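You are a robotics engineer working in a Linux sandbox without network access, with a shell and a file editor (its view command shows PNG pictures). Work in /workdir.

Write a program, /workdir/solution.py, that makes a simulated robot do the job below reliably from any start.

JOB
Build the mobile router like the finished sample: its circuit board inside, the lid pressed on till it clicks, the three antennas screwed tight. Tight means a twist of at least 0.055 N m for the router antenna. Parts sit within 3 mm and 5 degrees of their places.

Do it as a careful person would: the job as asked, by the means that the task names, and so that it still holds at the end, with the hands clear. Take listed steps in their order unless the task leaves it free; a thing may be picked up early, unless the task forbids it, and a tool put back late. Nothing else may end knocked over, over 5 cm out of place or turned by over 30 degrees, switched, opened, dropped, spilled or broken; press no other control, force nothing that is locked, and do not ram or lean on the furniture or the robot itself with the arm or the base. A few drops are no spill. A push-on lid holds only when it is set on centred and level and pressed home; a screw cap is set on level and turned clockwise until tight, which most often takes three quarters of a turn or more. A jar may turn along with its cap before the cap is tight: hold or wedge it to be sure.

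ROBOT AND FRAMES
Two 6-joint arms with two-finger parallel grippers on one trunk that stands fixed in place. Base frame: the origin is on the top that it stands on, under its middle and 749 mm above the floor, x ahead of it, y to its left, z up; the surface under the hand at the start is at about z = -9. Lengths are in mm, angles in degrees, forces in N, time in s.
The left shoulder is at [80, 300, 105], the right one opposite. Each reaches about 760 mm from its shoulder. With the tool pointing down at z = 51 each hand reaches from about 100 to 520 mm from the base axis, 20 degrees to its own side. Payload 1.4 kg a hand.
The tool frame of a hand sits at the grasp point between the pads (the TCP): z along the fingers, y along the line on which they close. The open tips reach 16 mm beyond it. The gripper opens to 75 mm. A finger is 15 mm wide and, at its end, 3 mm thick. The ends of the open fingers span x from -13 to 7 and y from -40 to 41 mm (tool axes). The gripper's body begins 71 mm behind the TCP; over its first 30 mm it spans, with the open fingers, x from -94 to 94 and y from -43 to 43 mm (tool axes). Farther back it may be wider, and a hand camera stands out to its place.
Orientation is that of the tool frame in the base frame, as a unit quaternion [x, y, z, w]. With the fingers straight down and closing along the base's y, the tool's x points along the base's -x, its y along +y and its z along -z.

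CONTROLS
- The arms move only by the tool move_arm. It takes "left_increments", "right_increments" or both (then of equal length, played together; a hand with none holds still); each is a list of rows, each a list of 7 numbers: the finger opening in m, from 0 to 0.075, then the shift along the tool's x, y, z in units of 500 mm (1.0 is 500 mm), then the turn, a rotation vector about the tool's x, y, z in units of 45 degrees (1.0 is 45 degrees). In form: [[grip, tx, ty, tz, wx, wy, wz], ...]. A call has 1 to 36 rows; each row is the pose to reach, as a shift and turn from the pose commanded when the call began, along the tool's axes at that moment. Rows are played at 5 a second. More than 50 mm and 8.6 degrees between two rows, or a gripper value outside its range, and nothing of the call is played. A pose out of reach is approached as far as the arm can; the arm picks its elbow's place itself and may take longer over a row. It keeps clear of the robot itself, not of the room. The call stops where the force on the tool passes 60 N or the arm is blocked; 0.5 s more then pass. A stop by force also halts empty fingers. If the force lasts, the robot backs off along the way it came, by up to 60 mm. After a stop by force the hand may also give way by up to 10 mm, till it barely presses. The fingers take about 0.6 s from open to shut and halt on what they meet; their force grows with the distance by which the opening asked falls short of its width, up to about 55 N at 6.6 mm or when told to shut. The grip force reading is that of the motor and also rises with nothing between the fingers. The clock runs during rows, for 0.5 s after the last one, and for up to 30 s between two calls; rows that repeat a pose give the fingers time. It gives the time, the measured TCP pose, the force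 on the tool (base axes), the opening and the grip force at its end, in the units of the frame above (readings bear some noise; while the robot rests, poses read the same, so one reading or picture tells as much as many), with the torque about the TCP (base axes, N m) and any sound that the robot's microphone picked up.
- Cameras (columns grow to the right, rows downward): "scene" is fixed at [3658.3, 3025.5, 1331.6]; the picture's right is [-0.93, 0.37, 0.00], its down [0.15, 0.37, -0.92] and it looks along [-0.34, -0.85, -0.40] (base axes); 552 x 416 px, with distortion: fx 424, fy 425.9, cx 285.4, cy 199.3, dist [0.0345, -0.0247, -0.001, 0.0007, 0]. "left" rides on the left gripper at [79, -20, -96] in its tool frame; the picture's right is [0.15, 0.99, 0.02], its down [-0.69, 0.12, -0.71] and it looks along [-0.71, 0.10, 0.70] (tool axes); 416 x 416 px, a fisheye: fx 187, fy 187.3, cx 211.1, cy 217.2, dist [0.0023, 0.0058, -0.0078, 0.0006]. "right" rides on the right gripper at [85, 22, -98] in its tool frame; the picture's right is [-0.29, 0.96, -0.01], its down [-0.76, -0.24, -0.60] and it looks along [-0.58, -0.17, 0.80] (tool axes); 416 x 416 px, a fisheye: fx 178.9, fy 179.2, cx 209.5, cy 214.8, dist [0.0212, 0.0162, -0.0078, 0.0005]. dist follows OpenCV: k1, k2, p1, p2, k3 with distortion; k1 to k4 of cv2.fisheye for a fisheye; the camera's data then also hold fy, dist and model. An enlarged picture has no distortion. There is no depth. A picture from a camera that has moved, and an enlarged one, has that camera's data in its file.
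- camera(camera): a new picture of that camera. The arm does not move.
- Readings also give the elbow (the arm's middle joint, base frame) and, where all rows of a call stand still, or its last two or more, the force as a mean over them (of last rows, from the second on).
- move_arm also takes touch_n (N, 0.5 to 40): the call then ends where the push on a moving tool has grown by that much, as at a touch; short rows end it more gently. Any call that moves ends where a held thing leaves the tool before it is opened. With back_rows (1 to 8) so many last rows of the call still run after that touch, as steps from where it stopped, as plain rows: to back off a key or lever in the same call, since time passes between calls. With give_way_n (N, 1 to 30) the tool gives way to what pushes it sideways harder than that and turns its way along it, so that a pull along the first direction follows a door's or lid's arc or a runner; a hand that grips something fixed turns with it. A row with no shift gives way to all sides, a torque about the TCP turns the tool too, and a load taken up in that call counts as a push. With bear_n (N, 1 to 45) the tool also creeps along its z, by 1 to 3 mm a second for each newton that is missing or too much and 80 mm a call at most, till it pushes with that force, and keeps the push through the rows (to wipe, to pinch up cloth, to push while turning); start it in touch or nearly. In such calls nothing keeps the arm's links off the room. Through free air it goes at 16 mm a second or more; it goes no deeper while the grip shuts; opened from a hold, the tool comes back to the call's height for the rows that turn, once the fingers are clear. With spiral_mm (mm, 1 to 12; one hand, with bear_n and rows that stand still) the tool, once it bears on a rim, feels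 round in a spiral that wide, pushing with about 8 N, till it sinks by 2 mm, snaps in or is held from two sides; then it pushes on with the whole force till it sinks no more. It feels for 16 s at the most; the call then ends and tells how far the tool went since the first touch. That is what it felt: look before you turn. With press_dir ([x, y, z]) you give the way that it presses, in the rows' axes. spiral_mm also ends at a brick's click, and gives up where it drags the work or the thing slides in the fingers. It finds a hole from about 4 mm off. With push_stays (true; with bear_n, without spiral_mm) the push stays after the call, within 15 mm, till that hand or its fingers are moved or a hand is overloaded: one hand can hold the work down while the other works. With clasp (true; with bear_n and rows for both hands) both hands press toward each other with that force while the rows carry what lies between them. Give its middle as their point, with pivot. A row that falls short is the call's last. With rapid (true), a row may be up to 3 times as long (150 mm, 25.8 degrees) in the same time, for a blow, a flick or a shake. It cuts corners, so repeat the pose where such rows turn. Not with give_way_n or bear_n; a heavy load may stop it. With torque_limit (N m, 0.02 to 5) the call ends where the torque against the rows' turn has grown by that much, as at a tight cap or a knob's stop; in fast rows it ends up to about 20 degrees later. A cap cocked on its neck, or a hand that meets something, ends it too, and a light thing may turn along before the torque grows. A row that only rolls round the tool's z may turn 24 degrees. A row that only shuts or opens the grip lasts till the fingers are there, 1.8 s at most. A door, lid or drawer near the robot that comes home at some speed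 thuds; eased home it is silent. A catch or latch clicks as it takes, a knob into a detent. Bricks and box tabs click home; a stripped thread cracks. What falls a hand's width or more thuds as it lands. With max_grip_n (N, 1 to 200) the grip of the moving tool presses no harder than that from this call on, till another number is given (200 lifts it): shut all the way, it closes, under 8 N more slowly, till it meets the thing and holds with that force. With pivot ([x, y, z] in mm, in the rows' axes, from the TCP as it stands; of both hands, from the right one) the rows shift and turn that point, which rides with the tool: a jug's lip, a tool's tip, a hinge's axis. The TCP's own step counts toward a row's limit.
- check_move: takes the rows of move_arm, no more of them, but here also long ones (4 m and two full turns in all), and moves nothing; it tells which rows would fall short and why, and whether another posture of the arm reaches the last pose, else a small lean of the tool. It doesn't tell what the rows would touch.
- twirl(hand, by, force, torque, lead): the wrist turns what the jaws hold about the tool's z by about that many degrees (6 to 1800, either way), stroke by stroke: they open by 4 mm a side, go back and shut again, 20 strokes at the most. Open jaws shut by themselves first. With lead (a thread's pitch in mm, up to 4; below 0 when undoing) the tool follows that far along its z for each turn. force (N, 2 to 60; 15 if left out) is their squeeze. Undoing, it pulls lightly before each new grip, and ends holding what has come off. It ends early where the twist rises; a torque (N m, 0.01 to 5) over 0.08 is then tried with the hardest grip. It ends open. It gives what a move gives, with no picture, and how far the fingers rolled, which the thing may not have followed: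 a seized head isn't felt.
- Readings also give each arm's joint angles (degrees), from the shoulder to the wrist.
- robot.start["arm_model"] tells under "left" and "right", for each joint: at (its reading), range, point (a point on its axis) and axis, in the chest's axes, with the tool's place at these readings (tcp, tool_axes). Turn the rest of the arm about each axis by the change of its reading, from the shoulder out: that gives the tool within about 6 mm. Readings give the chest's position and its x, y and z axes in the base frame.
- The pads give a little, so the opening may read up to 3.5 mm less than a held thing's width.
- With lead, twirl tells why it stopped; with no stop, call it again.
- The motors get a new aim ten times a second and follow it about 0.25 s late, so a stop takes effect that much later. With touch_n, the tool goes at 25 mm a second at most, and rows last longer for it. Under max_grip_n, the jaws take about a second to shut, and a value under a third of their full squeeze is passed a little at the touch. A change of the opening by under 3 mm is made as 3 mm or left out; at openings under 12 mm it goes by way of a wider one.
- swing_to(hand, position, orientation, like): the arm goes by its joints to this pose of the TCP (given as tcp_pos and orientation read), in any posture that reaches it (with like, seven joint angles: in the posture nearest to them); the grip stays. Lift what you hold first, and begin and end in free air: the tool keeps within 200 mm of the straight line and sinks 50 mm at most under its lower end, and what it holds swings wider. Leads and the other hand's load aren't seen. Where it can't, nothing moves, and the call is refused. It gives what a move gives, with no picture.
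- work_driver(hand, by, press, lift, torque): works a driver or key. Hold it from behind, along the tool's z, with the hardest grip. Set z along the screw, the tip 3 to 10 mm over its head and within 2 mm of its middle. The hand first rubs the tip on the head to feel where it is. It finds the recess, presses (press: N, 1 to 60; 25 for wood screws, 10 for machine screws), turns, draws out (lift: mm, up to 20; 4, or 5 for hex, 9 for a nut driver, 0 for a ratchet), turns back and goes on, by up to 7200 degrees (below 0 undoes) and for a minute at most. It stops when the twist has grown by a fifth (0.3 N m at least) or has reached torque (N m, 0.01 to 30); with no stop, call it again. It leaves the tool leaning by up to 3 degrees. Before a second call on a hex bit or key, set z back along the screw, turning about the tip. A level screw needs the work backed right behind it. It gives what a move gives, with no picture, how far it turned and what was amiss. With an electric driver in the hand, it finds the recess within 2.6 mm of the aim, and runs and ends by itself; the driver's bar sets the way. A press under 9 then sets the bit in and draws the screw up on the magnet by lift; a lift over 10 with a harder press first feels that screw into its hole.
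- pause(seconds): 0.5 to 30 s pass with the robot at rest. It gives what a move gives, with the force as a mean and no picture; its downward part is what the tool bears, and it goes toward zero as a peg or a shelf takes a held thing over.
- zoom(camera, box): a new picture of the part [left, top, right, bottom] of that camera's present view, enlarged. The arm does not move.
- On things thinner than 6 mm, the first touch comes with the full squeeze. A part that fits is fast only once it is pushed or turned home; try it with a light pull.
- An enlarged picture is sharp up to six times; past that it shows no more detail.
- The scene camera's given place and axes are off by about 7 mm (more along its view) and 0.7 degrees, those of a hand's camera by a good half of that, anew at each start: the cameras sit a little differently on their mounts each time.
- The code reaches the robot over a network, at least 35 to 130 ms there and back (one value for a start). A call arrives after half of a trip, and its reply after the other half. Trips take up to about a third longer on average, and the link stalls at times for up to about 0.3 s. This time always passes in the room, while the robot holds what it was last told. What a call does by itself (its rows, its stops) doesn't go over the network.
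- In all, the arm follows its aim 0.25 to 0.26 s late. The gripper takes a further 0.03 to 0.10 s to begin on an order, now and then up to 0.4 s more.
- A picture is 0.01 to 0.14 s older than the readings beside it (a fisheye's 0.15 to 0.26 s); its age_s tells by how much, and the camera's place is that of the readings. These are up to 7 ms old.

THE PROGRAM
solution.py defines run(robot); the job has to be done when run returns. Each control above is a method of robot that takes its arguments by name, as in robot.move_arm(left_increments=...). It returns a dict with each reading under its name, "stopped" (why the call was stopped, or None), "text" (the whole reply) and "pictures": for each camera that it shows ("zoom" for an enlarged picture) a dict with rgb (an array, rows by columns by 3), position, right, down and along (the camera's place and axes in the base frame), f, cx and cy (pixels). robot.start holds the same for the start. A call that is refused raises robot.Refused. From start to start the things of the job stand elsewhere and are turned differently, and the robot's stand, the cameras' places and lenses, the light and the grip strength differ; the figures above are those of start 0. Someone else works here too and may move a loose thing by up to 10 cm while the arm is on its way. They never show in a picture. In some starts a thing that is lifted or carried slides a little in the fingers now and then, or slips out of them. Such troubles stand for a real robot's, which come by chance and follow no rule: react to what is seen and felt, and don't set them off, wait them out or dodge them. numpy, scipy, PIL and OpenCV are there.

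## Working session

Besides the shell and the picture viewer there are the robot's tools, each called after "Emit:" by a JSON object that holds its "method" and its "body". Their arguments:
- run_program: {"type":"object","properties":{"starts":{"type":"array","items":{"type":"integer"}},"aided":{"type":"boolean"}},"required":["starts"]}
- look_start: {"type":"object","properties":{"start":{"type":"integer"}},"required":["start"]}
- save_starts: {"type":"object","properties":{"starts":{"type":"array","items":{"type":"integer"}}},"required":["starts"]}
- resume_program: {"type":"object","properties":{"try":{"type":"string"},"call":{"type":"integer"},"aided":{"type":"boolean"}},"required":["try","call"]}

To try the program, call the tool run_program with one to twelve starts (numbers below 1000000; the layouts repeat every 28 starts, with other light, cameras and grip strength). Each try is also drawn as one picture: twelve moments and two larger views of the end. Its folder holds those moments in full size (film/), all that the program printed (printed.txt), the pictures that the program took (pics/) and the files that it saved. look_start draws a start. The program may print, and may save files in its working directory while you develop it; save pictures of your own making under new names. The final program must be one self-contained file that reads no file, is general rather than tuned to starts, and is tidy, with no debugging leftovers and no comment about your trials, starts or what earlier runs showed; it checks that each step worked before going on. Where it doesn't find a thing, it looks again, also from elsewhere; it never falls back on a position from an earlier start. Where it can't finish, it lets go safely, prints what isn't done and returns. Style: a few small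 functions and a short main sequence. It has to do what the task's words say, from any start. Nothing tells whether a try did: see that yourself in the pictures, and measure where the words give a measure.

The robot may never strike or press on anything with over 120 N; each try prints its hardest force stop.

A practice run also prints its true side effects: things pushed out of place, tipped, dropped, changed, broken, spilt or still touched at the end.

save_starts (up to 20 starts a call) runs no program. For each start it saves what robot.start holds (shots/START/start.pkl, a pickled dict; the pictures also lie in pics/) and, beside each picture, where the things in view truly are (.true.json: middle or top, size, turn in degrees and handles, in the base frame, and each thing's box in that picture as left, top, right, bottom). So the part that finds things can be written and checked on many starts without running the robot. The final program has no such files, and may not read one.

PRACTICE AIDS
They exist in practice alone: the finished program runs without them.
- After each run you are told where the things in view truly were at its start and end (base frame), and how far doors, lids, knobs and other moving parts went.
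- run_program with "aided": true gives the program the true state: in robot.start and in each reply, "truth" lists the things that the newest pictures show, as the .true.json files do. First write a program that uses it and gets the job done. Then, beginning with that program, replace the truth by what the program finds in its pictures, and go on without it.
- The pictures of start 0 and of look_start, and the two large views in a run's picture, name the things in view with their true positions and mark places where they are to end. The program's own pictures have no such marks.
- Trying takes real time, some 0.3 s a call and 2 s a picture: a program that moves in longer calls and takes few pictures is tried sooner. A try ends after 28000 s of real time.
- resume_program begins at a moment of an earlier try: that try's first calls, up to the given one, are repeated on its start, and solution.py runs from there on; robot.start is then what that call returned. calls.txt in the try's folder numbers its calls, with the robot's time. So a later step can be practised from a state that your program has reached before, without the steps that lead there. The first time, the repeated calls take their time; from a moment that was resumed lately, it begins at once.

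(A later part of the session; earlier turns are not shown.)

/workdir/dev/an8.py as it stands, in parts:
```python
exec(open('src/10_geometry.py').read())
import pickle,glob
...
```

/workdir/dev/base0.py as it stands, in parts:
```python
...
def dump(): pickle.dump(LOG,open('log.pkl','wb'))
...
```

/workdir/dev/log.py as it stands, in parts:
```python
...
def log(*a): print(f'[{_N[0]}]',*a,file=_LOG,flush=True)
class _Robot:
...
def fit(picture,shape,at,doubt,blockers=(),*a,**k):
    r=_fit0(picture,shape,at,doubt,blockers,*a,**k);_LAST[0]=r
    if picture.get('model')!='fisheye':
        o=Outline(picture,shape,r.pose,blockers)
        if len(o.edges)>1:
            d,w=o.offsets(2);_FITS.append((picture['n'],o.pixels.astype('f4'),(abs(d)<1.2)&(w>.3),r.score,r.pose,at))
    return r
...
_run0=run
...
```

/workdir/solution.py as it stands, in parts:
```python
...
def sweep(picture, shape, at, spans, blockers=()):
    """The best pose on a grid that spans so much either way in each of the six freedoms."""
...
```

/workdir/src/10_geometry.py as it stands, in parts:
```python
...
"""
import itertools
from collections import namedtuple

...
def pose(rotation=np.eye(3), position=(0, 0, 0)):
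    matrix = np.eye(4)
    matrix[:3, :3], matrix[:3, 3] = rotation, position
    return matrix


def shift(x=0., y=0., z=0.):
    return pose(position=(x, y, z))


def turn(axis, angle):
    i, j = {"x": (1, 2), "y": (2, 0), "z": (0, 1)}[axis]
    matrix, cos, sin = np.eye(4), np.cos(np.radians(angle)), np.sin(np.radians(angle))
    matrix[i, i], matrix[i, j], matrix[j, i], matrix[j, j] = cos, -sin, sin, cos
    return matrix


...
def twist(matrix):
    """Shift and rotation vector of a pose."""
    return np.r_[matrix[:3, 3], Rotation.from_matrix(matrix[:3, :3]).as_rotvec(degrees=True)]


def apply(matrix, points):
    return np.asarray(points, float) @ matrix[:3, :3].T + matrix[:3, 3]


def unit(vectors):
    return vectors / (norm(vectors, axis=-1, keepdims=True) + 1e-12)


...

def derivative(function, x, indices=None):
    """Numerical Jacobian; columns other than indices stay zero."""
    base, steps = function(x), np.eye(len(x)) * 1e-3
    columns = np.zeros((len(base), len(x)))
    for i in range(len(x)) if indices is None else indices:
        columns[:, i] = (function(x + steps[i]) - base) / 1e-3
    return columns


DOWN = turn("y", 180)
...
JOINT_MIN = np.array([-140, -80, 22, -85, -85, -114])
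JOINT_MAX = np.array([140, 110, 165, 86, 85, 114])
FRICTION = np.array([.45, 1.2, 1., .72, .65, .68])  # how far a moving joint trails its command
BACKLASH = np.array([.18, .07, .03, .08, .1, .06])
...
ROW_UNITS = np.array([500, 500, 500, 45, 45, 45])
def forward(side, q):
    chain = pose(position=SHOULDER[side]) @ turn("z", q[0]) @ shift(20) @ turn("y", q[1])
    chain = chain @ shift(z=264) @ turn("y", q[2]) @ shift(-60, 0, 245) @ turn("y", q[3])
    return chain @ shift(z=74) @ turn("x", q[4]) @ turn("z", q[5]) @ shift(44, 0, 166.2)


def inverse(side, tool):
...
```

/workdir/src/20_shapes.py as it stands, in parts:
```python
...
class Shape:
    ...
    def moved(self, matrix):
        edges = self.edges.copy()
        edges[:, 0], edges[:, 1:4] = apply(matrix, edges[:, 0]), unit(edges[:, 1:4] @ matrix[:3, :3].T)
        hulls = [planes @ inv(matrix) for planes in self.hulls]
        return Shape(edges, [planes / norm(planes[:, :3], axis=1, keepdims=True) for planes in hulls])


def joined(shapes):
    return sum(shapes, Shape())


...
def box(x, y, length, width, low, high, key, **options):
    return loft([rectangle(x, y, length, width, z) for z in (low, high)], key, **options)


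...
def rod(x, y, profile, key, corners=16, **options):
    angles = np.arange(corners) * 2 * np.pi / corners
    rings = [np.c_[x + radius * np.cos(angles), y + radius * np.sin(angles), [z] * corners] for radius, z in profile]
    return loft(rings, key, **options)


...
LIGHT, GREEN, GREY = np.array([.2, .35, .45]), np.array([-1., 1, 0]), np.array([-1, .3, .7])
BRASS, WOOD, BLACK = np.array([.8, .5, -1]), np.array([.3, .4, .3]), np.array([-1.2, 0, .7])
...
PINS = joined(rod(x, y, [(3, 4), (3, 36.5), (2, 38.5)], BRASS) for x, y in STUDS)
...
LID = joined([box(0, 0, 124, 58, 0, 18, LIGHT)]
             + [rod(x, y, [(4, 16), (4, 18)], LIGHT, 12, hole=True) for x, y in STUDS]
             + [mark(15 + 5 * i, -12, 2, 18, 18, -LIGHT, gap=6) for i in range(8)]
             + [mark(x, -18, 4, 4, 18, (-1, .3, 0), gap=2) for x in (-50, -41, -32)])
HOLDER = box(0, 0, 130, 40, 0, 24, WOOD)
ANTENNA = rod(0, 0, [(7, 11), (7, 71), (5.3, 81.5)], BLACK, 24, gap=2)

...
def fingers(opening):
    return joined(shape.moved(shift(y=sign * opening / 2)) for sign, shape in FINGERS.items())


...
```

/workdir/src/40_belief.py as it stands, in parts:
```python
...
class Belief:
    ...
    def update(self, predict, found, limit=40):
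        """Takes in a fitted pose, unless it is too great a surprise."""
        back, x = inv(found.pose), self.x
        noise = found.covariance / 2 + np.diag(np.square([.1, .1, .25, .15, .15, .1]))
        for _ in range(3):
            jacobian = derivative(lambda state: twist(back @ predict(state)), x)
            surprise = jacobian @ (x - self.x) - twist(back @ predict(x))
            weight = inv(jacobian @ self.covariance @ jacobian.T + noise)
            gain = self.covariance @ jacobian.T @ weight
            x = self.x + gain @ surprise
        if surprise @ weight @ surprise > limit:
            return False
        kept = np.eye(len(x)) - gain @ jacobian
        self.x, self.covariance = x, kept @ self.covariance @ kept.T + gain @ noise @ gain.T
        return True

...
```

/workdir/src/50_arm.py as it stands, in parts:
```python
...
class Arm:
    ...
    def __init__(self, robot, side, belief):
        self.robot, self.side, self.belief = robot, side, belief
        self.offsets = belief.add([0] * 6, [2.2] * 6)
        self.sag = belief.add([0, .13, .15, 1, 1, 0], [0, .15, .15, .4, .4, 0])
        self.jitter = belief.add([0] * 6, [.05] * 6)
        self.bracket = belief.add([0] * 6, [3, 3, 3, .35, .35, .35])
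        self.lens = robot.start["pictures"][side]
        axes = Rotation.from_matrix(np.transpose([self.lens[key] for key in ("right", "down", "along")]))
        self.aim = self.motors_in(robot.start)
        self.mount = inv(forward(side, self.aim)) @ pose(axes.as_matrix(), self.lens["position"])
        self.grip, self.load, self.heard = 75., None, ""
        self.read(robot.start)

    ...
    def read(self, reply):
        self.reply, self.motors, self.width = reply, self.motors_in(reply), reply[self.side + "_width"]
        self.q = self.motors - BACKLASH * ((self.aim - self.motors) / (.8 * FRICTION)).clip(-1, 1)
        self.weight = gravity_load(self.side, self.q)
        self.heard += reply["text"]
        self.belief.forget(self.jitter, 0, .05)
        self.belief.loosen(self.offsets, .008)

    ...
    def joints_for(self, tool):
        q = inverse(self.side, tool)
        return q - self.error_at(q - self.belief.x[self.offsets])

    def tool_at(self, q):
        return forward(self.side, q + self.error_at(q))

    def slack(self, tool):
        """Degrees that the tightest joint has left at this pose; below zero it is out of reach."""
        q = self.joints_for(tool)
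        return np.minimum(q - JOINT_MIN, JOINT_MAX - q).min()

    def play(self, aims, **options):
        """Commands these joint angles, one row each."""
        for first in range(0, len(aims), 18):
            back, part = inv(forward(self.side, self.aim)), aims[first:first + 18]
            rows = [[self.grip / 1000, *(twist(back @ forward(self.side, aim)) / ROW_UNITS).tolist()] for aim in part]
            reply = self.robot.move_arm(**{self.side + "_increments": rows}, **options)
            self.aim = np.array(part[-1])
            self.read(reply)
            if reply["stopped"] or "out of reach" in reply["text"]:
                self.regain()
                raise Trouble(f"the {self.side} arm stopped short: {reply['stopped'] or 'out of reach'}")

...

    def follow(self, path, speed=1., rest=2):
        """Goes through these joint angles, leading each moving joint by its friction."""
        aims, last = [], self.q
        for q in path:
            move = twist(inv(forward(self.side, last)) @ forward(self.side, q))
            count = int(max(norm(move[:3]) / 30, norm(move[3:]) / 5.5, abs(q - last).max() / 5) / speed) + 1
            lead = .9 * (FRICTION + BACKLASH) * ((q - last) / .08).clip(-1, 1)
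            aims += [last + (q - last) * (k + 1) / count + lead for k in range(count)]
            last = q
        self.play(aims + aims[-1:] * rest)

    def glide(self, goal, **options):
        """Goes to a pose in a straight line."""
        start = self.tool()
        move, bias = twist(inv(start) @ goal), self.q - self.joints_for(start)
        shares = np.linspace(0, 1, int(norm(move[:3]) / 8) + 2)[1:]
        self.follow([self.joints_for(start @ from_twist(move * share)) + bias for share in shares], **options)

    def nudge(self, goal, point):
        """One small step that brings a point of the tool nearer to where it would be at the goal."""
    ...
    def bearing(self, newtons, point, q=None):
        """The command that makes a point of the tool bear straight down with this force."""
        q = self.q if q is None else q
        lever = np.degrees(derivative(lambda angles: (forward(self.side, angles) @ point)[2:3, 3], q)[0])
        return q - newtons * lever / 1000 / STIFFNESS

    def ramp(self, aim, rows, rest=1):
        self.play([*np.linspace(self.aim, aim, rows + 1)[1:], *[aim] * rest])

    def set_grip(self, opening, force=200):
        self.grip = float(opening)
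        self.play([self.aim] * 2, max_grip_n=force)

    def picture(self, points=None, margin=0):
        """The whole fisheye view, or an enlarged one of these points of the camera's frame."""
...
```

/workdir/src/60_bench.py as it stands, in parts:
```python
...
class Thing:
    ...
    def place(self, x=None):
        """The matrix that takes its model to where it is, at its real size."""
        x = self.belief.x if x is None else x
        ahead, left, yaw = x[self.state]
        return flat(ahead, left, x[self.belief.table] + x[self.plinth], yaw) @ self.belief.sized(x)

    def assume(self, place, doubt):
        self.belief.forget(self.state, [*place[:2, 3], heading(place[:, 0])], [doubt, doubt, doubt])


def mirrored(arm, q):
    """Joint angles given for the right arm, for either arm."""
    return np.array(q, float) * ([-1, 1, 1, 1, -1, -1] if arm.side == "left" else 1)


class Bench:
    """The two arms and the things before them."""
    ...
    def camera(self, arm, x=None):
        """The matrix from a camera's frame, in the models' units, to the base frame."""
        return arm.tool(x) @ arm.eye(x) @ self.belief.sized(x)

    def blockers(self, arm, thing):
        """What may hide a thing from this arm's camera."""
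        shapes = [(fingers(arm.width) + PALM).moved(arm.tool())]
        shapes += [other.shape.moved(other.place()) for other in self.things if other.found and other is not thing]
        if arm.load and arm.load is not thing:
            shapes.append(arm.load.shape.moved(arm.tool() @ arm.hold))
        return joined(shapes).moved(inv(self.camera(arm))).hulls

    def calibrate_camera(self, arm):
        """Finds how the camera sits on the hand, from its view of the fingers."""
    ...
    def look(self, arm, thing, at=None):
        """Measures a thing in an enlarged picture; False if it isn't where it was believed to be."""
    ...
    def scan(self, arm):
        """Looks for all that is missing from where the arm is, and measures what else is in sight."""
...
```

View /workdir/v/t.jpg

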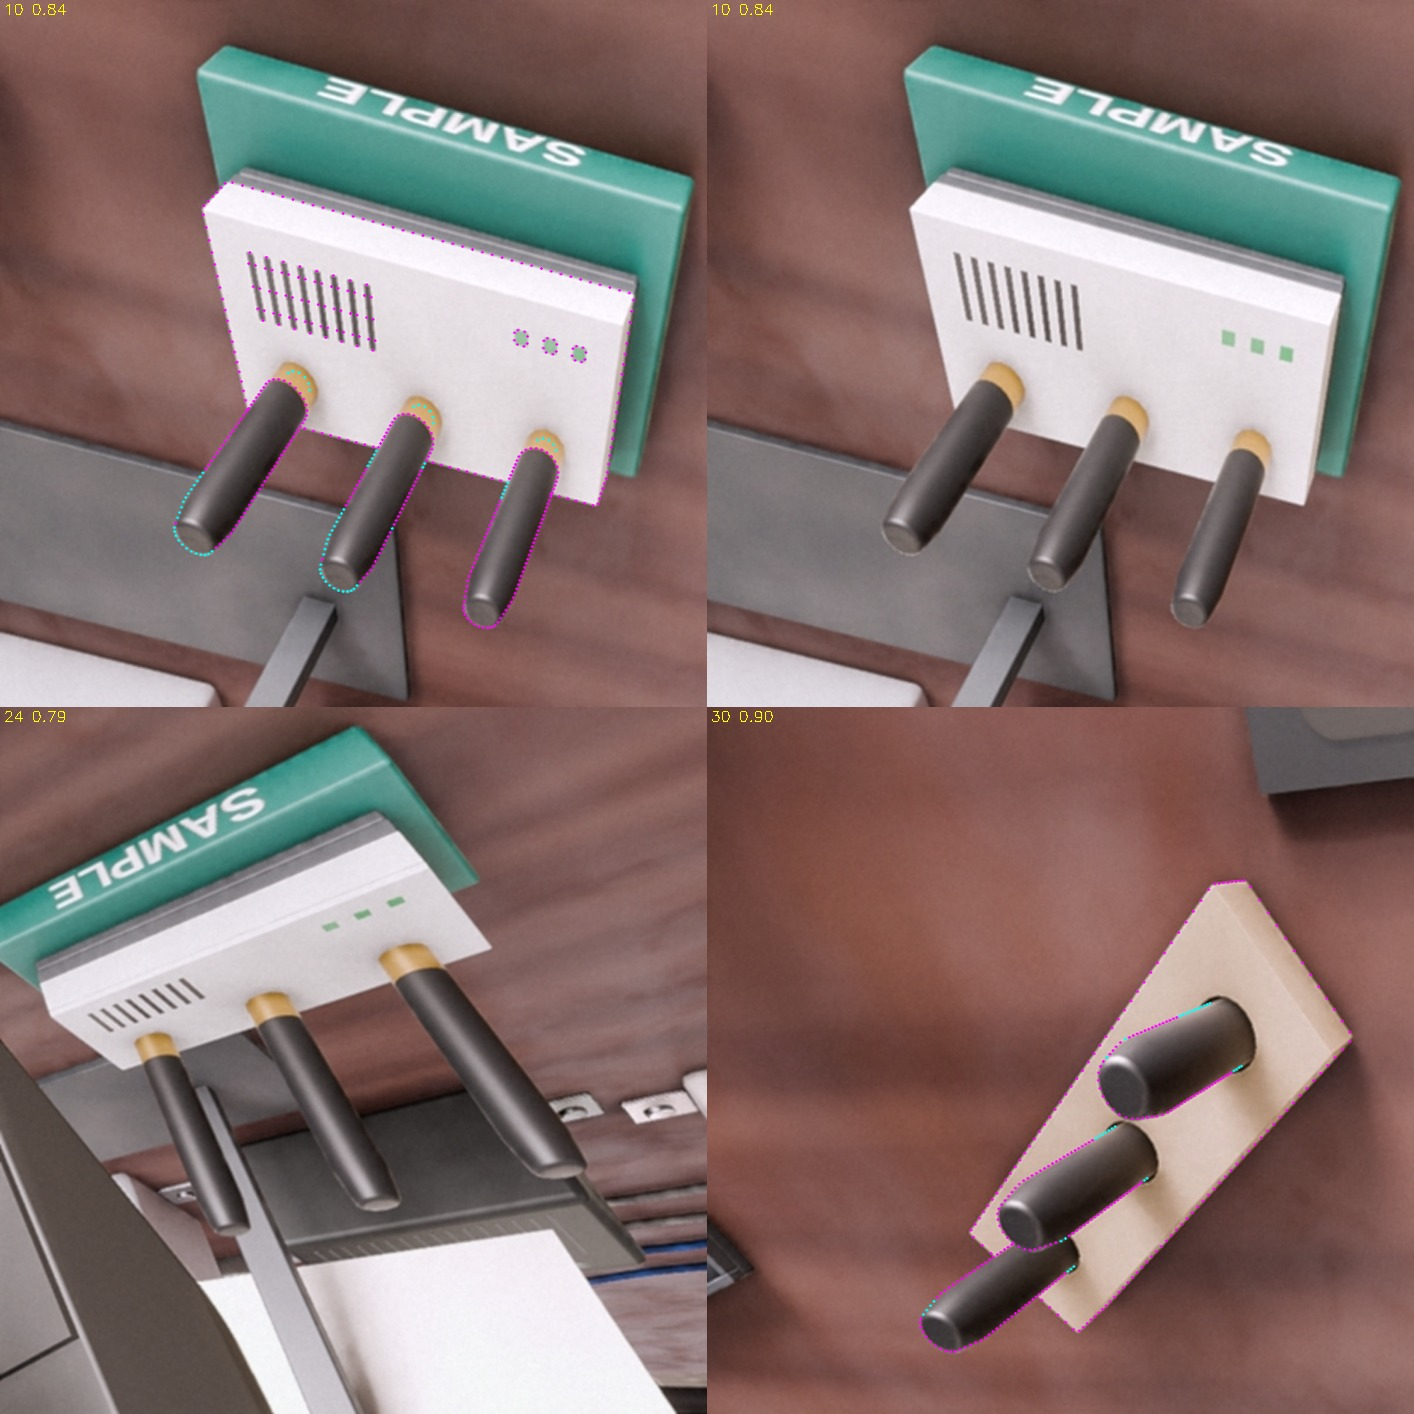

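```bash
cd /workdir && cat > tools/ed.py <<'EOF'
def sub(f,a,b,n=1):
    f='/workdir/'+f;s=open(f).read()
    assert s.count(a)>=1,('missing',f,a[:60])
    assert n==0 or s.count(a)==n,('count',s.count(a),f,a[:60])
    open(f,'w').write(s.replace(a,b))
def cut(f,a,b,new):
    """replace from the start of a up to (not including) b"""
    f='/workdir/'+f;s=open(f).read();i=s.index(a);j=s.index(b,i+len(a)) if b else len(s)
    open(f,'w').write(s[:i]+new+s[j:])
EOF
python3 - <<'EOF'
exec(open('/workdir/tools/ed.py').read())
sub('src/20_shapes.py','ANTENNA = rod(0, 0, [(7, 11), (7, 71), (5.3, 81.5)], BLACK, 24, gap=2)','ANTENNA = rod(0, 0, [(7, 0), (7, 10)], BRASS, 24) + rod(0, 0, [(7, 10), (7, 71), (5.3, 81.5)], BLACK, 24)')
sub('src/10_geometry.py','def derivative(','''def rigid(matrix):
    """A pose without the scale that it may carry."""
    return pose(unit(matrix[:3, :3]), matrix[:3, 3])


def derivative(''')
sub('src/40_belief.py',"noise = found.covariance / 2 + np.diag(np.square([.1, .1, .25, .15, .15, .1]))","""depth = np.r_[.004 * back[:3, 3], 0, 0, 0]
        noise = found.covariance / 2 + np.outer(depth, depth) + np.diag(np.square([.1, .1, .15, .2, .2, .12]))""")
cut('src/50_arm.py','    def play(','            reply = self.robot.move_arm','''    def between(self, start, end, step=1.):
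        """Joint angles on the way to end, no farther apart than so many of the longest rows."""
        move = twist(inv(forward(self.side, start)) @ forward(self.side, end))
        size = max(norm(move[:3]) / 40, norm(move[3:]) / 7, abs(end - start).max() / 6.5)
        return list(np.linspace(start, end, int(size / step) + 2)[1:])

    def play(self, aims, **options):
        """Commands these joint angles in turn."""
        aims = [aim for start, end in zip([self.aim, *aims], aims) for aim in self.between(start, end)]
        for first in range(0, len(aims), 20):
            back, part = inv(forward(self.side, self.aim)), aims[first:first + 20]
            rows = [[self.grip / 1000, *(twist(back @ forward(self.side, aim)) / ROW_UNITS).tolist()] for aim in part]
''')
cut('src/50_arm.py','    def follow(','    def glide(','''    def follow(self, path, speed=.8, rest=3):
        """Goes through these joint angles, leading each moving joint by its friction."""
        aims = []
        for start, end in zip([self.q, *path], path):
            lead = .9 * (FRICTION + BACKLASH) * ((end - start) / .08).clip(-1, 1)
            aims += [q + lead for q in self.between(start, end, speed)]
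        self.play(aims + aims[-1:] * rest)

''')
sub('src/50_arm.py','self.grip, self.load, self.heard = 75., None, ""','self.grip, self.heard = 75., ""\n        self.load = self.hold = None  # what the fingers hold, and its place in the tool frame')
EOF
cat > src/70_moving.py <<'EOF'


# ---------------------------------------------------------------- keeping clear of things

HAND = joined([box(0, 0, 188, 90, -101, -71, LIGHT, gap=12), box(0, 0, 150, 44, -72, -71, LIGHT, gap=14),
               box(80, 0, 44, 80, -125, -85, LIGHT, gap=20), box(-44, 0, 70, 70, -240, -120, LIGHT, gap=30)])
FIXTURES = joined([rod(0, 0, [(50, -10), (50, 45)], LIGHT), rod(0, 0, [(25, 45), (25, 700)], LIGHT, gap=999),
                   box(620, 0, 200, 560, -10, 400, LIGHT, gap=999)]  # the camera's pole and the sign
                  + [box(60, y, 72, 200, -10, 20, LIGHT) + box(60, y, 90, 90, 20, 150, LIGHT) for y in (-300, 300)])


def distance(points, hulls):
    return min((points @ planes[:, :3].T + planes[:, 3]).max(1).min() for planes in hulls)


def obstacles(bench, *left_out):
    carried = [arm.load for arm in bench.arms]
    things = [thing for thing in bench.things if thing.found and thing not in (*left_out, *carried)]
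    return FIXTURES.hulls + [planes for thing in things for planes in thing.bulk().moved(thing.place()).hulls]


@functools.cache
def hand_points(opening):
    return np.r_[HAND.edges[:, 0], fingers(opening).edges[::6, 0]]


def raised(arm, q, height):
    """These joint angles with the tool lifted to a height, leaning outward where the wrist has to."""
    tool = forward(arm.side, q)
    return inverse(arm.side, shift(z=max(0, height - tool[2, 3])) @ tool).clip(JOINT_MIN, JOINT_MAX)


def travel(bench, arm, goal):
    """Goes to these joint angles by the lowest route that keeps the hand and its load clear."""
    hulls, points = obstacles(bench), hand_points(round(arm.width))
    if arm.load:
        points = np.r_[points, apply(arm.hold, arm.load.shape.edges[::4, 0])]
    goal, routes = np.clip(goal, JOINT_MIN, JOINT_MAX), []
    for height, tucked in itertools.product(range(0, 290, 28), (False, True)):
        over = [raised(arm, q, height) for q in (arm.q, (arm.q + goal) / 2, goal)]
        if tucked:
            over[1] = raised(arm, np.r_[over[1][0], -15, 140, 55, over[1][4:]], height)
        steps = arm.between(over[0], over[1], .8) + arm.between(over[1], over[2], .8)
        gaps = [distance(apply(arm.tool_at(q), points), hulls) for q in (arm.q, goal, *steps)]
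        routes.append((min(gaps[2:]), over))
        if min(gaps[2:]) > np.clip(min(gaps[:2]) - 1, 10, 22):
            break
    over = max(routes, key=lambda route: route[0])[1]
    rise, fall = ([raised(arm, q, z) for z in np.arange(*(forward(arm.side, at)[2, 3] for at in (q, top)), 25)[1:]]
                  for q, top in ((arm.q, over[0]), (goal, over[2])))
    path = [arm.q, *rise, *over, *fall[::-1], goal]
    arm.follow([q for last, q in zip(path, path[1:]) if abs(q - last).max() > .01] or [goal])


def park(bench, arm):
    travel(bench, arm, mirrored(arm, (-25, -25, 118, 84, 0, 0)))


def visit(bench, arm, tool):
    """Brings a hand to a pose, or as near as it reaches, with the other arm out of the way."""
    for other in bench.arms:
        if other is not arm and mirrored(other, other.q)[0] > -20:
            park(bench, other)
    travel(bench, arm, arm.joints_for(tool))


def align(arm, goal, point, tolerance, watch=lambda: None):
    """Nudges the hand until a point of the tool is within tolerance sideways; goal() gives the tool's pose."""
    for _ in range(12):
        watch()
        wanted, reached = goal() @ point, arm.tool() @ point
        off, turned = (reached - wanted)[:3, 3], twist(reached @ inv(wanted))[3:]
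        if norm(off[:2]) < tolerance and abs(off[2]) < 1.5 and norm(turned * [.4, .4, 1]) < tolerance:
            return
        arm.nudge(goal(), point)
EOF
python3 - <<'EOF'
exec(open('/workdir/tools/ed.py').read())
sub('src/10_geometry.py','import itertools\n','import functools\nimport itertools\n')
sub('src/60_bench.py','    def assume(','''    def bulk(self):
        length, width, height, key = self.face
        return self.shape + box(0, 0, length, width, 0, min(height, 10), key, gap=999)

    def assume(''')
EOF
cat > dev/e10.py <<'EOF'

VIEWS=[(0,0,72,84,0,0),(30,-8,90,84,0,0),(62,-8,90,84,0,-25),(65,-25,110,84,0,0),(15,-25,110,84,0,0)]
TIPS=shift(z=16)
def survey(b):
    for A in b.arms: A.follow([np.r_[A.q[0],-8,90,84,0,0]])
    for A in b.arms:
        A.follow([mirrored(A,(-5,-25,125,80,0,0))]);b.calibrate_camera(A)
        for v in VIEWS:
            A.follow([mirrored(A,v)]);b.scan(A)
        park(b,A)
def tool_for(place,grasp): return rigid(place@grasp)@inv(TIPS)
def measure(b,arm,shape,place,doubt,thing=None):
    at=inv(b.camera(arm))@place;p=arm.picture(apply(at,shape.edges[:,0]),10);bl=b.blockers(arm,thing)
    f=fit(p,shape,sweep(p,shape,at,doubt,bl),np.array(doubt)+2,bl);log('measure',f.score,twist(inv(at)@f.pose));return b.camera(arm)@f.pose
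def state(A,tag,goal): log(tag,'err',twist(inv(goal)@A.tool()),'F',A.reply[A.side+'_force'],'w',A.width,A.reply[A.side+'_finger_force'])
def put(b,T,grasps,opening,entry,seat):
    R=b.router
    opts=[(min(A.slack(shift(z=z)@tool_for(P,g)) for P,z in((T.place(),0),(T.place(),20),(R.place(),seat),(R.place(),entry+5))),A,g) for A in b.arms for g in grasps]
    s,A,g=max(opts,key=lambda o:o[0]);log('plan',T.name,A.side,s)
    A.grip=opening;visit(b,A,shift(z=50)@tool_for(T.place(),g))
    if not b.look(A,T):
        T.found=False;A.follow([raised(A,A.q,170)]);b.scan(A);assert T.found;return put(b,T,grasps,opening,entry,seat)
    goal=lambda:shift(z=18)@tool_for(T.place(),g)
    A.glide(goal());align(A,goal,TIPS,1.2,lambda:b.look(A,T));G=tool_for(T.place(),g)
    A.glide(G);state(A,'down',G);A.play([A.q]);A.set_grip(0,20);state(A,'shut',G)
    A.load,A.hold=T,inv(A.tool())@T.place();A.glide(shift(z=20)@G)
    A.hold=inv(A.tool())@measure(b,A,T.shape,A.tool()@A.hold,(4,4,0,0,0,2),T)
    top=lambda z:rigid(R.place()@shift(z=z)@inv(A.hold))
    visit(b,A,top(entry+14)@shift(x=-45));b.look(A,R)
    A.glide(top(entry+10));b.look(A,R)
    A.hold=inv(A.tool())@measure(b,A,T.shape,A.tool()@A.hold,(4,4,0,0,0,2),T)
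    A.glide(top(entry+3));state(A,'over',top(entry+3))
    def w(): b.look(A,R);state(A,'align',top(entry+3))
    align(A,lambda:top(entry+3),rigid(A.hold)@shift(y=14),.5,w)
    for z in (entry-5,seat+6,seat,seat-4):
        A.glide(top(z));state(A,f'z{z}',top(z));b.look(A,R);measure(b,A,T.shape,A.tool()@A.hold,(2,2,0,0,0,0),T)
    A.play([A.q]);A.set_grip(opening);A.load=None;T.found=False;b.things.remove(T)
    A.glide(shift(z=50)@A.tool());b.look(A,R);measure(b,A,T.shape,R.place()@shift(z=seat),(2,2,4,0,0,0),R)
    R.shape=R.shape+T.shape.moved(shift(z=seat));return A
def run(robot):
    b=Bench(robot);survey(b);R=b.router
    try:
        put(b,b.board,[shift(0,-8,5)@turn('z',a)@DOWN for a in(90,-90)],42,38.5,4)
        A=put(b,b.lid,[shift(0,0,4)@turn('z',a)@DOWN for a in(0,180)],75,22.5+16,10)
        R.shape=box(0,0,124,58,0,10,GREY)+PINS+LID.moved(shift(z=10))
        A.set_grip(0);g=max([shift(0,-4,28)@turn('z',a)@DOWN for a in(0,180)],key=lambda g:A.slack(tool_for(R.place(),g)))
        G=tool_for(R.place(),g);visit(b,A,shift(z=25)@G);b.look(A,R);G=tool_for(R.place(),g);A.glide(shift(z=-2)@G);q=A.q.copy();state(A,'touch',G)
        for F in (10,20,30,40,48):
            A.ramp(A.bearing(F,TIPS,q),3);state(A,f'press {F}',G)
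        A.ramp(q,5);A.glide(shift(z=40)@G);b.look(A,R)
    finally:
        for a in b.arms: a.robot=None
        pickle.dump((b.belief.x,b.belief.covariance,[(a.aim,a.mount,a.lens,a.grip) for a in b.arms],_N[0]),open('state.pkl','wb'))
EOF
cat src/*.py dev/e10.py dev/log.py > solution.py
```

```text
(no output)
```

Emit:
{"method": "run_program", "body": {"starts": [16,22,5]}}

```text
start 16: the program crashed; ended at 116 s after 88 calls; force stops 0; side effects: none; picture: runs/017_start16/film.png
truly, at the start (base frame, mm): router bottom shell middle [194.0, -105.0, 15.0], turned 107.0 degrees; router circuit board middle [382.0, -285.0, 4.0], turned -85.0 degrees; router lid middle [373.0, -23.0, 5.0], turned -114.0 degrees; router antenna middle [142.0, 175.0, 40.0], turned 134.0 degrees; router antenna middle [167.0, 138.0, 40.0], turned 34.0 degrees; router antenna middle [191.0, 102.0, 40.0], turned 61.0 degrees; antenna holder middle [167.0, 138.0, 8.0], turned -56.0 degrees
truly, at the end (base frame, mm): router bottom shell middle [194.0, -105.0, 15.0], turned 107.0 degrees; router circuit board middle [386.0, -311.0, 4.0], turned -86.0 degrees; router lid middle [373.0, -23.0, 5.0], turned -114.0 degrees; router antenna middle [142.0, 175.0, 40.0], turned 134.0 degrees; router antenna middle [167.0, 138.0, 40.0], turned 34.0 degrees; router antenna middle [191.0, 102.0, 40.0], turned 61.0 degrees; antenna holder middle [167.0, 138.0, 8.0], turned -56.0 degrees
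Traceback (most recent call last):
  File "solution.py", line 848, in run
    try: _run0(_Robot(robot))
         ~~~~~^^^^^^^^^^^^^^^
  File "solution.py", line 794, in run
    put(b,b.board,[shift(0,-8,5)@turn('z',a)@DOWN for a in(90,-90)],42,38.5,4)
    ~~~^^^^^^^^^^^^^^^^^^^^^^^^^^^^^^^^^^^^^^^^^^^^^^^^^^^^^^^^^^^^^^^^^^^^^^^
  File "solution.py", line 781, in put
    A.glide(top(entry+10));b.look(A,R)
    ~~~~~~~^^^^^^^^^^^^^^^
  File "solution.py", line 512, in glide
    self.follow([self.joints_for(start @ from_twist(move * share)) + bias for share in shares], **options)
    ~~~~~~~~~~~^^^^^^^^^^^^^^^^^^^^^^^^^^^^^^^^^^^^^^^^^^^^^^^^^^^^^^^^^^^^^^^^^^^^^^^^^^^^^^^^^^^^^^^^^^^
  File "solution.py", line 505, in follow
    self.play(aims + aims[-1:] * rest)
    ~~~~~~~~~^^^^^^^^^^^^^^^^^^^^^^^^^
  File "solution.py", line 490, in play
    raise Trouble(f"the {self.side} arm stopped short: {reply['stopped'] or 'out of reach'}")
<run_path>.Trouble: the left arm stopped short: out of reach

start 22: the program ran to its end; ended at 179 s after 169 calls; force stops 0; side effects: none; picture: runs/017_start22/film.png
truly, at the start (base frame, mm): router bottom shell middle [271.0, 78.0, 12.0], turned 19.0 degrees; router lid middle [336.0, -178.0, 2.0], turned 23.0 degrees; antenna holder middle [158.0, 100.0, 4.0], turned -95.0 degrees
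truly, at the end (base frame, mm): router bottom shell middle [231.0, 61.0, 12.0], turned 29.0 degrees; router circuit board middle [232.0, 62.0, 7.0], turned 29.0 degrees; router lid middle [274.0, 75.0, 18.0], turned 17.0 degrees; router antenna middle [160.0, 143.0, 36.0], turned 93.0 degrees; router antenna middle [153.0, 100.0, 36.0], turned -103.0 degrees; router antenna middle [147.0, 57.0, 36.0], turned -166.0 degrees; antenna holder middle [153.0, 100.0, 4.0], turned -99.0 degrees

start 5: the program crashed; ended at 136 s after 140 calls; force stops 0; side effects: none; picture: runs/017_start5/film.png
truly, at the start (base frame, mm): router bottom shell middle [269.0, 72.0, 16.0], turned -166.0 degrees; router circuit board middle [166.0, -30.0, 5.0], turned -98.0 degrees; router lid middle [303.0, -87.0, 6.0], turned 105.0 degrees
truly, at the end (base frame, mm): router bottom shell middle [269.0, 72.0, 16.0], turned -166.0 degrees; router circuit board middle [267.0, 75.0, 25.0], turned -166.0 degrees; router lid middle [305.0, -93.0, 6.0], turned 106.0 degrees; router antenna middle [89.0, 149.0, 40.0], turned -2.0 degrees; router antenna middle [80.0, 107.0, 40.0], turned -115.0 degrees; router antenna middle [71.0, 65.0, 40.0], turned -50.0 degrees; antenna holder middle [80.0, 107.0, 8.0], turned -102.0 degrees
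Traceback (most recent call last):
  File "solution.py", line 848, in run
    try: _run0(_Robot(robot))
         ~~~~~^^^^^^^^^^^^^^^
  File "solution.py", line 795, in run
    A=put(b,b.lid,[shift(0,0,4)@turn('z',a)@DOWN for a in(0,180)],75,22.5+16,10)
  File "solution.py", line 777, in put
    A.load,A.hold=T,inv(A.tool())@T.place();A.glide(shift(z=20)@G)
                                            ~~~~~~~^^^^^^^^^^^^^^^
  File "solution.py", line 512, in glide
    self.follow([self.joints_for(start @ from_twist(move * share)) + bias for share in shares], **options)
    ~~~~~~~~~~~^^^^^^^^^^^^^^^^^^^^^^^^^^^^^^^^^^^^^^^^^^^^^^^^^^^^^^^^^^^^^^^^^^^^^^^^^^^^^^^^^^^^^^^^^^^
  File "solution.py", line 505, in follow
    self.play(aims + aims[-1:] * rest)
    ~~~~~~~~~^^^^^^^^^^^^^^^^^^^^^^^^^
  File "solution.py", line 490, in play
    raise Trouble(f"the {self.side} arm stopped short: {reply['stopped'] or 'out of reach'}")
<run_path>.Trouble: the left arm stopped short: stopped in row 6 (left hand): the held thing left the tool; the commanded pose is now the measured one
```

```bash
cd /workdir && python3 - <<'EOF'
exec(open('/workdir/tools/ed.py').read())
sub('dev/log.py',"    try: _run0(_Robot(robot))\n","    try: _run0(_Robot(robot))\n    except Exception as e:\n        import traceback;log(traceback.format_exc());print('CRASH',repr(e)[:200])\n")
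EOF
sed -n '/plan/,$p' runs/017_start22/log.txt | sed 's/look left//;s/ s 0.9.*//;s/  */ /g' | cut -c1-150 | awk '!/align/ || NR%3==0' | head -120
```

```text
[44] plan board left 8.327751267406413
[47] board True score 0.92 pts 204 [156.8 -49.9 129.3] d [0.2 0.2 0. ]
[49] board True score 0.94 pts 198 [156.8 -49.9 129.3] d [ 0. 0. -0.]
[51] board True score 0.92 pts 196 [156.8 -49.9 129.4] d [0. 0. 0.1]
[53] board True score 0.94 pts 197 [156.8 -49.8 129.4] d [-0. 0. 0.]
[54] down err [-0.07 2.47 0.39 -0.24 -0.07 0.19] F [0.9, 0.2, 2.7] w 42.2 0.2
[56] shut err [-0.17 2.35 0.33 -0.23 -0.13 0.26] F [-0.5, -0.7, -0.1] w 26.6 16.4
[58] measure 0.9142050811222622 [ 2.48 1.52 -0.01 0.07 0.08 -0.09]
[62] shell True score 0.73 pts 249 [276. 78.7 18.1] d [-0.3 -0. 0.1]
[64] shell True score 0.82 pts 144 [275.8 78.7 18.2] d [-0.2 -0.1 0.1]
[65] measure 0.8532949840961979 [-0.05 -0.71 -1.38 -1.92 0.02 -0.09]
[66] over err [1.15 0.01 1.78 0.39 0.06 0.08] F [-2.8, 3.4, -2.0] w 26.6 16.3
[67] shell True score 0.79 pts 121 [275.7 78.6 18.2] d [-0.1 -0. 0. ]
[69] shell True score 0.75 pts 121 [275.6 78.6 18.2] d [-0.1 0. -0. ]
[71] shell True score 0.83 pts 133 [275.5 78.6 18.2] d [-0. 0. -0.]
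[71] align err [-0.2 -1.1 0.32 0.26 0.08 -0.05] F [1.5, 0.3, -2.2] w 26.6 16.1
[73] shell True score 0.78 pts 124 [275.5 78.6 18.3] d [-0. -0. 0.]
[74] z33.5 err [ 2.25 0.06 3.8 0.33 0.5 -0.14] F [-0.3, -0.6, 0.4] w 26.6 16.1
[75] shell True score 0.84 pts 134 [275.5 78.9 18.3] d [0. 0.3 0. ]
[76] measure 0.8375634517766497 [ 0.02 -0.05 -0.18 -0.26 -0.17 0.1 ]
[77] z10 err [ 2.2 -0.83 3.53 0.11 0.33 -0.14] F [1.1, -0.9, 1.5] w 26.6 16.4
[78] shell True score 0.79 pts 214 [275.5 79.1 18.4] d [0. 0.2 0.1]
[79] measure 0.8002726690454797 [ 0.09 -0.56 -0.18 -0.25 0.17 -0.03]
[80] z4 err [ 1.34 -0.58 -2.15 0.1 0.14 -0.03] F [1.6, -2.2, 6.6] w 26.6 15.9
[81] shell True score 0.78 pts 216 [275.5 79.2 18.4] d [-0. 0.1 0.1]
[82] measure 0.7423452309108673 [ 0. -0.69 -0.32 -0.15 -0.07 0.09]
[83] z0 err [ 1.71 -0.69 -5.61 0.05 0.16 0.03] F [2.1, -2.9, 7.0] w 26.6 15.7
[84] shell True score 0.79 pts 219 [275.5 79.3 18.5] d [-0. 0.1 0. ]
[85] measure 0.8044270483737296 [-0.09 0.27 -0.25 -1.43 -0.51 0.25]
[89] shell True score 0.84 pts 292 [275.3 79.7 18.5] d [-0.3 0.4 0. ]
[90] measure 0.8385147801312534 [-0.68 0.52 1.12 1.61 0.1 -0.01]
[90] plan lid right 4.983055736440377
[94] look right lid True score 1.00 pts 238 [ 339.2 -177.5 23.2] d [1.2 0.2 0.2]
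[96] look right lid True score 1.00 pts 238 [ 339.6 -177.4 23.2] d [0.4 0.1 0. ]
[98] look right lid True score 1.00 pts 238 [ 339.8 -177.3 23.2] d [0.1 0.1 0. ]
[100] look right lid True score 1.00 pts 238 [ 339.9 -177.2 23.3] d [0.1 0.1 0.1]
[102] look right lid True score 1.00 pts 238 [ 339.9 -177.3 23.2] d [-0. -0.1 -0. ]
[104] look right lid True score 1.00 pts 238 [ 339.8 -177.3 23.3] d [-0. -0.1 0. ]
[105] down err [ 1.43 -0.3 1.05 0.14 0.02 -0.01] F [-0.1, -0.4, 2.2] w 74.9 0.0
[107] shut err [ 1.51 0.13 1.31 0.24 -0.04 -0.08] F [0.4, -0.9, -0.3] w 55.9 17.2
[109] measure 0.9522567829164137 [ 0.62 0.15 -0.88 -0.12 -0.07 0.22]
[112] surprise [ 3.21 -2.36 -5.29 -0.16 -0.04 -0.03]
[112] look right shell True score 0.64 pts 193 [272.8 80.1 18.7] d [-3.5 -0.2 0.1]
[114] look right shell False score 0.03 pts 2 [272.8 80.1 18.7] d [0. 0. 0.]
[115] measure 0.4168037493676598 [0.09 0.33 0.62 0.11 1.74 1.9 ]
[116] over err [0.55 0.31 4.78 0.56 0.5 0.12] F [5.0, 6.4, 0.0] w 55.9 16.9
[117] look right shell False score 0.05 pts 2 [272.8 80.1 18.7] d [0. 0. 0.]
[117] align err [0.55 0.31 4.78 0.56 0.5 0.12] F [5.0, 6.4, 0.0] w 55.9 16.9
[119] look right shell False score 0.06 pts 4 [272.8 80.1 18.7] d [0. 0. 0.]
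[121] look right shell False score 0.08 pts 5 [272.8 80.1 18.7] d [0. 0. 0.]
[123] look right shell False score 0.23 pts 21 [272.8 80.1 18.7] d [0. 0. 0.]
[123] align err [ 1.19 -1.55 1.22 0.39 0.16 -0.23] F [-1.2, 0.0, 0.3] w 55.9 16.5
[125] look right shell False score 0.05 pts 3 [272.8 80.1 18.7] d [0. 0. 0.]
[127] look right shell False score 0.05 pts 3 [272.8 80.1 18.7] d [0. 0. 0.]
[129] look right shell False score 0.06 pts 4 [272.8 80.1 18.7] d [0. 0. 0.]
[129] align err [-0.69 0.84 0.02 -0.25 -0.04 0.12] F [-0.1, 1.9, -1.3] w 55.9 17.3
[131] look right shell False score 0.17 pts 12 [272.8 80.1 18.7] d [0. 0. 0.]
[133] look right shell False score 0.17 pts 13 [272.8 80.1 18.7] d [0. 0. 0.]
[135] look right shell False score 0.07 pts 5 [272.8 80.1 18.7] d [0. 0. 0.]
[135] align err [-1.72 1.48 -0.32 -0.45 -0.33 -0.24] F [0.0, 0.1, -2.2] w 55.9 16.6
[137] look right shell False score 0.06 pts 4 [272.8 80.1 18.7] d [0. 0. 0.]
[139] look right shell False score 0.06 pts 4 [272.8 80.1 18.7] d [0. 0. 0.]
[141] z33.5 err [ 1.4 -0.53 1.48 0.21 0.18 0.09] F [1.0, 1.3, 0.3] w 55.9 16.8
[142] look right shell False score 0.04 pts 2 [272.8 80.1 18.7] d [0. 0. 0.]
[143] measure 0.5098550291187995 [-0.75 0.77 1.41 0.63 1.55 -0.59]
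[144] z16 err [ 1.23 -1.2 -9.64 -0.59 0.44 -0.21] F [2.7, 3.1, 10.0] w 55.9 16.8
[145] look right shell False score 0.27 pts 12 [272.8 80.1 18.7] d [0. 0. 0.]
[146] measure 0.5353018718483176 [-0.71 0.74 1.43 0.78 1.59 -0.69]
[147] z10 err [ 1.19 -0.55 -15.02 -0.57 0.34 -0.23] F [1.7, 1.8, 10.1] w 55.9 17.5
[148] look right shell False score 0.29 pts 14 [272.8 80.1 18.7] d [0. 0. 0.]
[149] measure 0.5346534826059258 [-0.72 0.76 1.46 0.81 1.55 -0.67]
[150] z6 err [ 1.05 -0. -18.58 -0.75 0.09 -0.16] F [3.0, 2.0, 12.0] w 55.9 17.2
[151] look right shell False score 0.23 pts 11 [272.8 80.1 18.7] d [0. 0. 0.]
[152] measure 0.5265939309533718 [-0.72 0.72 1.42 0.64 1.54 -0.67]
[156] look right shell False score 0.05 pts 29 [272.8 80.1 18.7] d [0. 0. 0.]
[157] measure 0.2851252425618533 [-1.94 -4.5 5.58 0.09 0.44 -3.23]
[160] look right shell False score 0.07 pts 15 [272.8 80.1 18.7] d [0. 0. 0.]
[161] touch err [ 2.16 -0.23 -11.86 -0.68 -0.35 -0.1 ] F [1.4, 0.6, 8.7] w 0.0 41.4
[162] press 10 err [ 1.93 -0.53 -11.46 -0.67 -0.45 -0.03] F [-2.1, -3.3, 7.8] w 0.0 40.8
[163] press 20 err [ 2.46 -0.16 -10.44 -0.45 -0.41 -0.2 ] F [0.3, 0.2, 18.0] w 0.0 40.9
[164] press 30 err [ 3.42 -1.05 -8.22 -0.15 -0.13 -0.19] F [0.4, -0.3, 26.8] w 0.0 41.3
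[165] press 40 err [ 4.35 -0.67 -3.1 0.21 0.39 -0.21] F [0.2, 0.0, 34.5] w 0.0 41.5
[166] press 48 err [ 4.56 -0.84 -1.89 0.34 0.3 -0.23] F [-1.5, -2.9, 39.2] w 0.0 41.3
[169] look right shell False score 0.20 pts 51 [272.8 80.1 18.7] d [0. 0. 0.]
[169] cpu 9.382281875
```

```bash
cd /workdir && python3 tools/show.py 017_start22 4 1 58 65 73 90 109 112 114r 115 145r 156r 169r; tail -32 runs/017_start5/log.txt | head -16 | cut -c1-150; grep -E "z[0-9]|align" runs/017_start5/log.txt | tail -7| cut -c1-150
```

```text
[95] z10 err [ 4.69 -0.46 -5.44 -0.22  0.52  0.03] F [-0.1, 0.1, 7.4] w 26.2 17.2
[96] look left shell False score 0.54 pts 119 [ 250.9   71.5 -165.9] d [0. 0. 0.] s 0.953 z 0.4
[97] measure 0.12441605503639477 [-0.52  1.91 -0.12 -0.03  0.37  0.19]
[98] z4 err [ 2.76 -1.52 -6.6  -0.14  0.46  0.18] F [-0.7, 0.7, 6.2] w 26.2 16.9
[99] look left shell False score 0.54 pts 129 [ 250.9   71.5 -165.9] d [0. 0. 0.] s 0.953 z 0.4
[100] measure 0.2685649603766364 [-0.05 -2.55 -0.52 -0.42 -0.02  0.13]
[101] z0 err [ 3.05 -1.   -8.91  0.05  0.3   0.1 ] F [-0.1, 0.8, 8.8] w 26.2 17.1
[102] look left shell False score 0.49 pts 111 [ 250.9   71.5 -165.9] d [0. 0. 0.] s 0.953 z 0.4
[103] measure 0.29077740191145146 [-0.29 -2.52  0.22 -0.27 -0.6  -0.38]
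[107] look left shell False score 0.48 pts 149 [ 250.9   71.5 -165.9] d [0. 0. 0.] s 0.953 z 0.4
[108] measure 0.3054950455824534 [ 1.32 -3.92  3.05 -0.27 -0.36 -0.27]
[108] plan lid left 6.453881457782103
[110]   surprise [ 0.64  4.37  1.1  -0.36  0.07  0.13]
[110] look left lid True score 1.00 pts 237 [288.5 -87.1 105.1] d [ 4.2  0.5 -0.1] s 0.953 z 0.4
[112] look left lid True score 1.00 pts 238 [286.5 -87.9 105. ] d [-2.  -0.7 -0. ] s 0.952 z 0.6
[114] look left lid True score 1.00 pts 238 [285.5 -88.1 105. ] d [-1.  -0.2  0. ] s 0.952 z 0.7
[87] align err [-0.66 -0.42  0.38 -0.24 -0.29  0.2 ] F [0.0, 0.2, -2.4] w 26.2 16.3
[89] align err [-0.66 -0.24 -0.32 -0.29 -0.51  0.11] F [0.8, -1.0, -1.9] w 26.2 16.3
[91] align err [-0.12 -0.38 -0.72 -0.17 -0.43  0.18] F [-2.7, 1.6, -0.8] w 26.2 16.2
[92] z33.5 err [ 2.59 -2.41 -2.81 -0.    0.15  0.18] F [0.4, -1.0, 6.3] w 26.2 15.8
[95] z10 err [ 4.69 -0.46 -5.44 -0.22  0.52  0.03] F [-0.1, 0.1, 7.4] w 26.2 17.2
[98] z4 err [ 2.76 -1.52 -6.6  -0.14  0.46  0.18] F [-0.7, 0.7, 6.2] w 26.2 16.9
[101] z0 err [ 3.05 -1.   -8.91  0.05  0.3   0.1 ] F [-0.1, 0.8, 8.8] w 26.2 17.1
```

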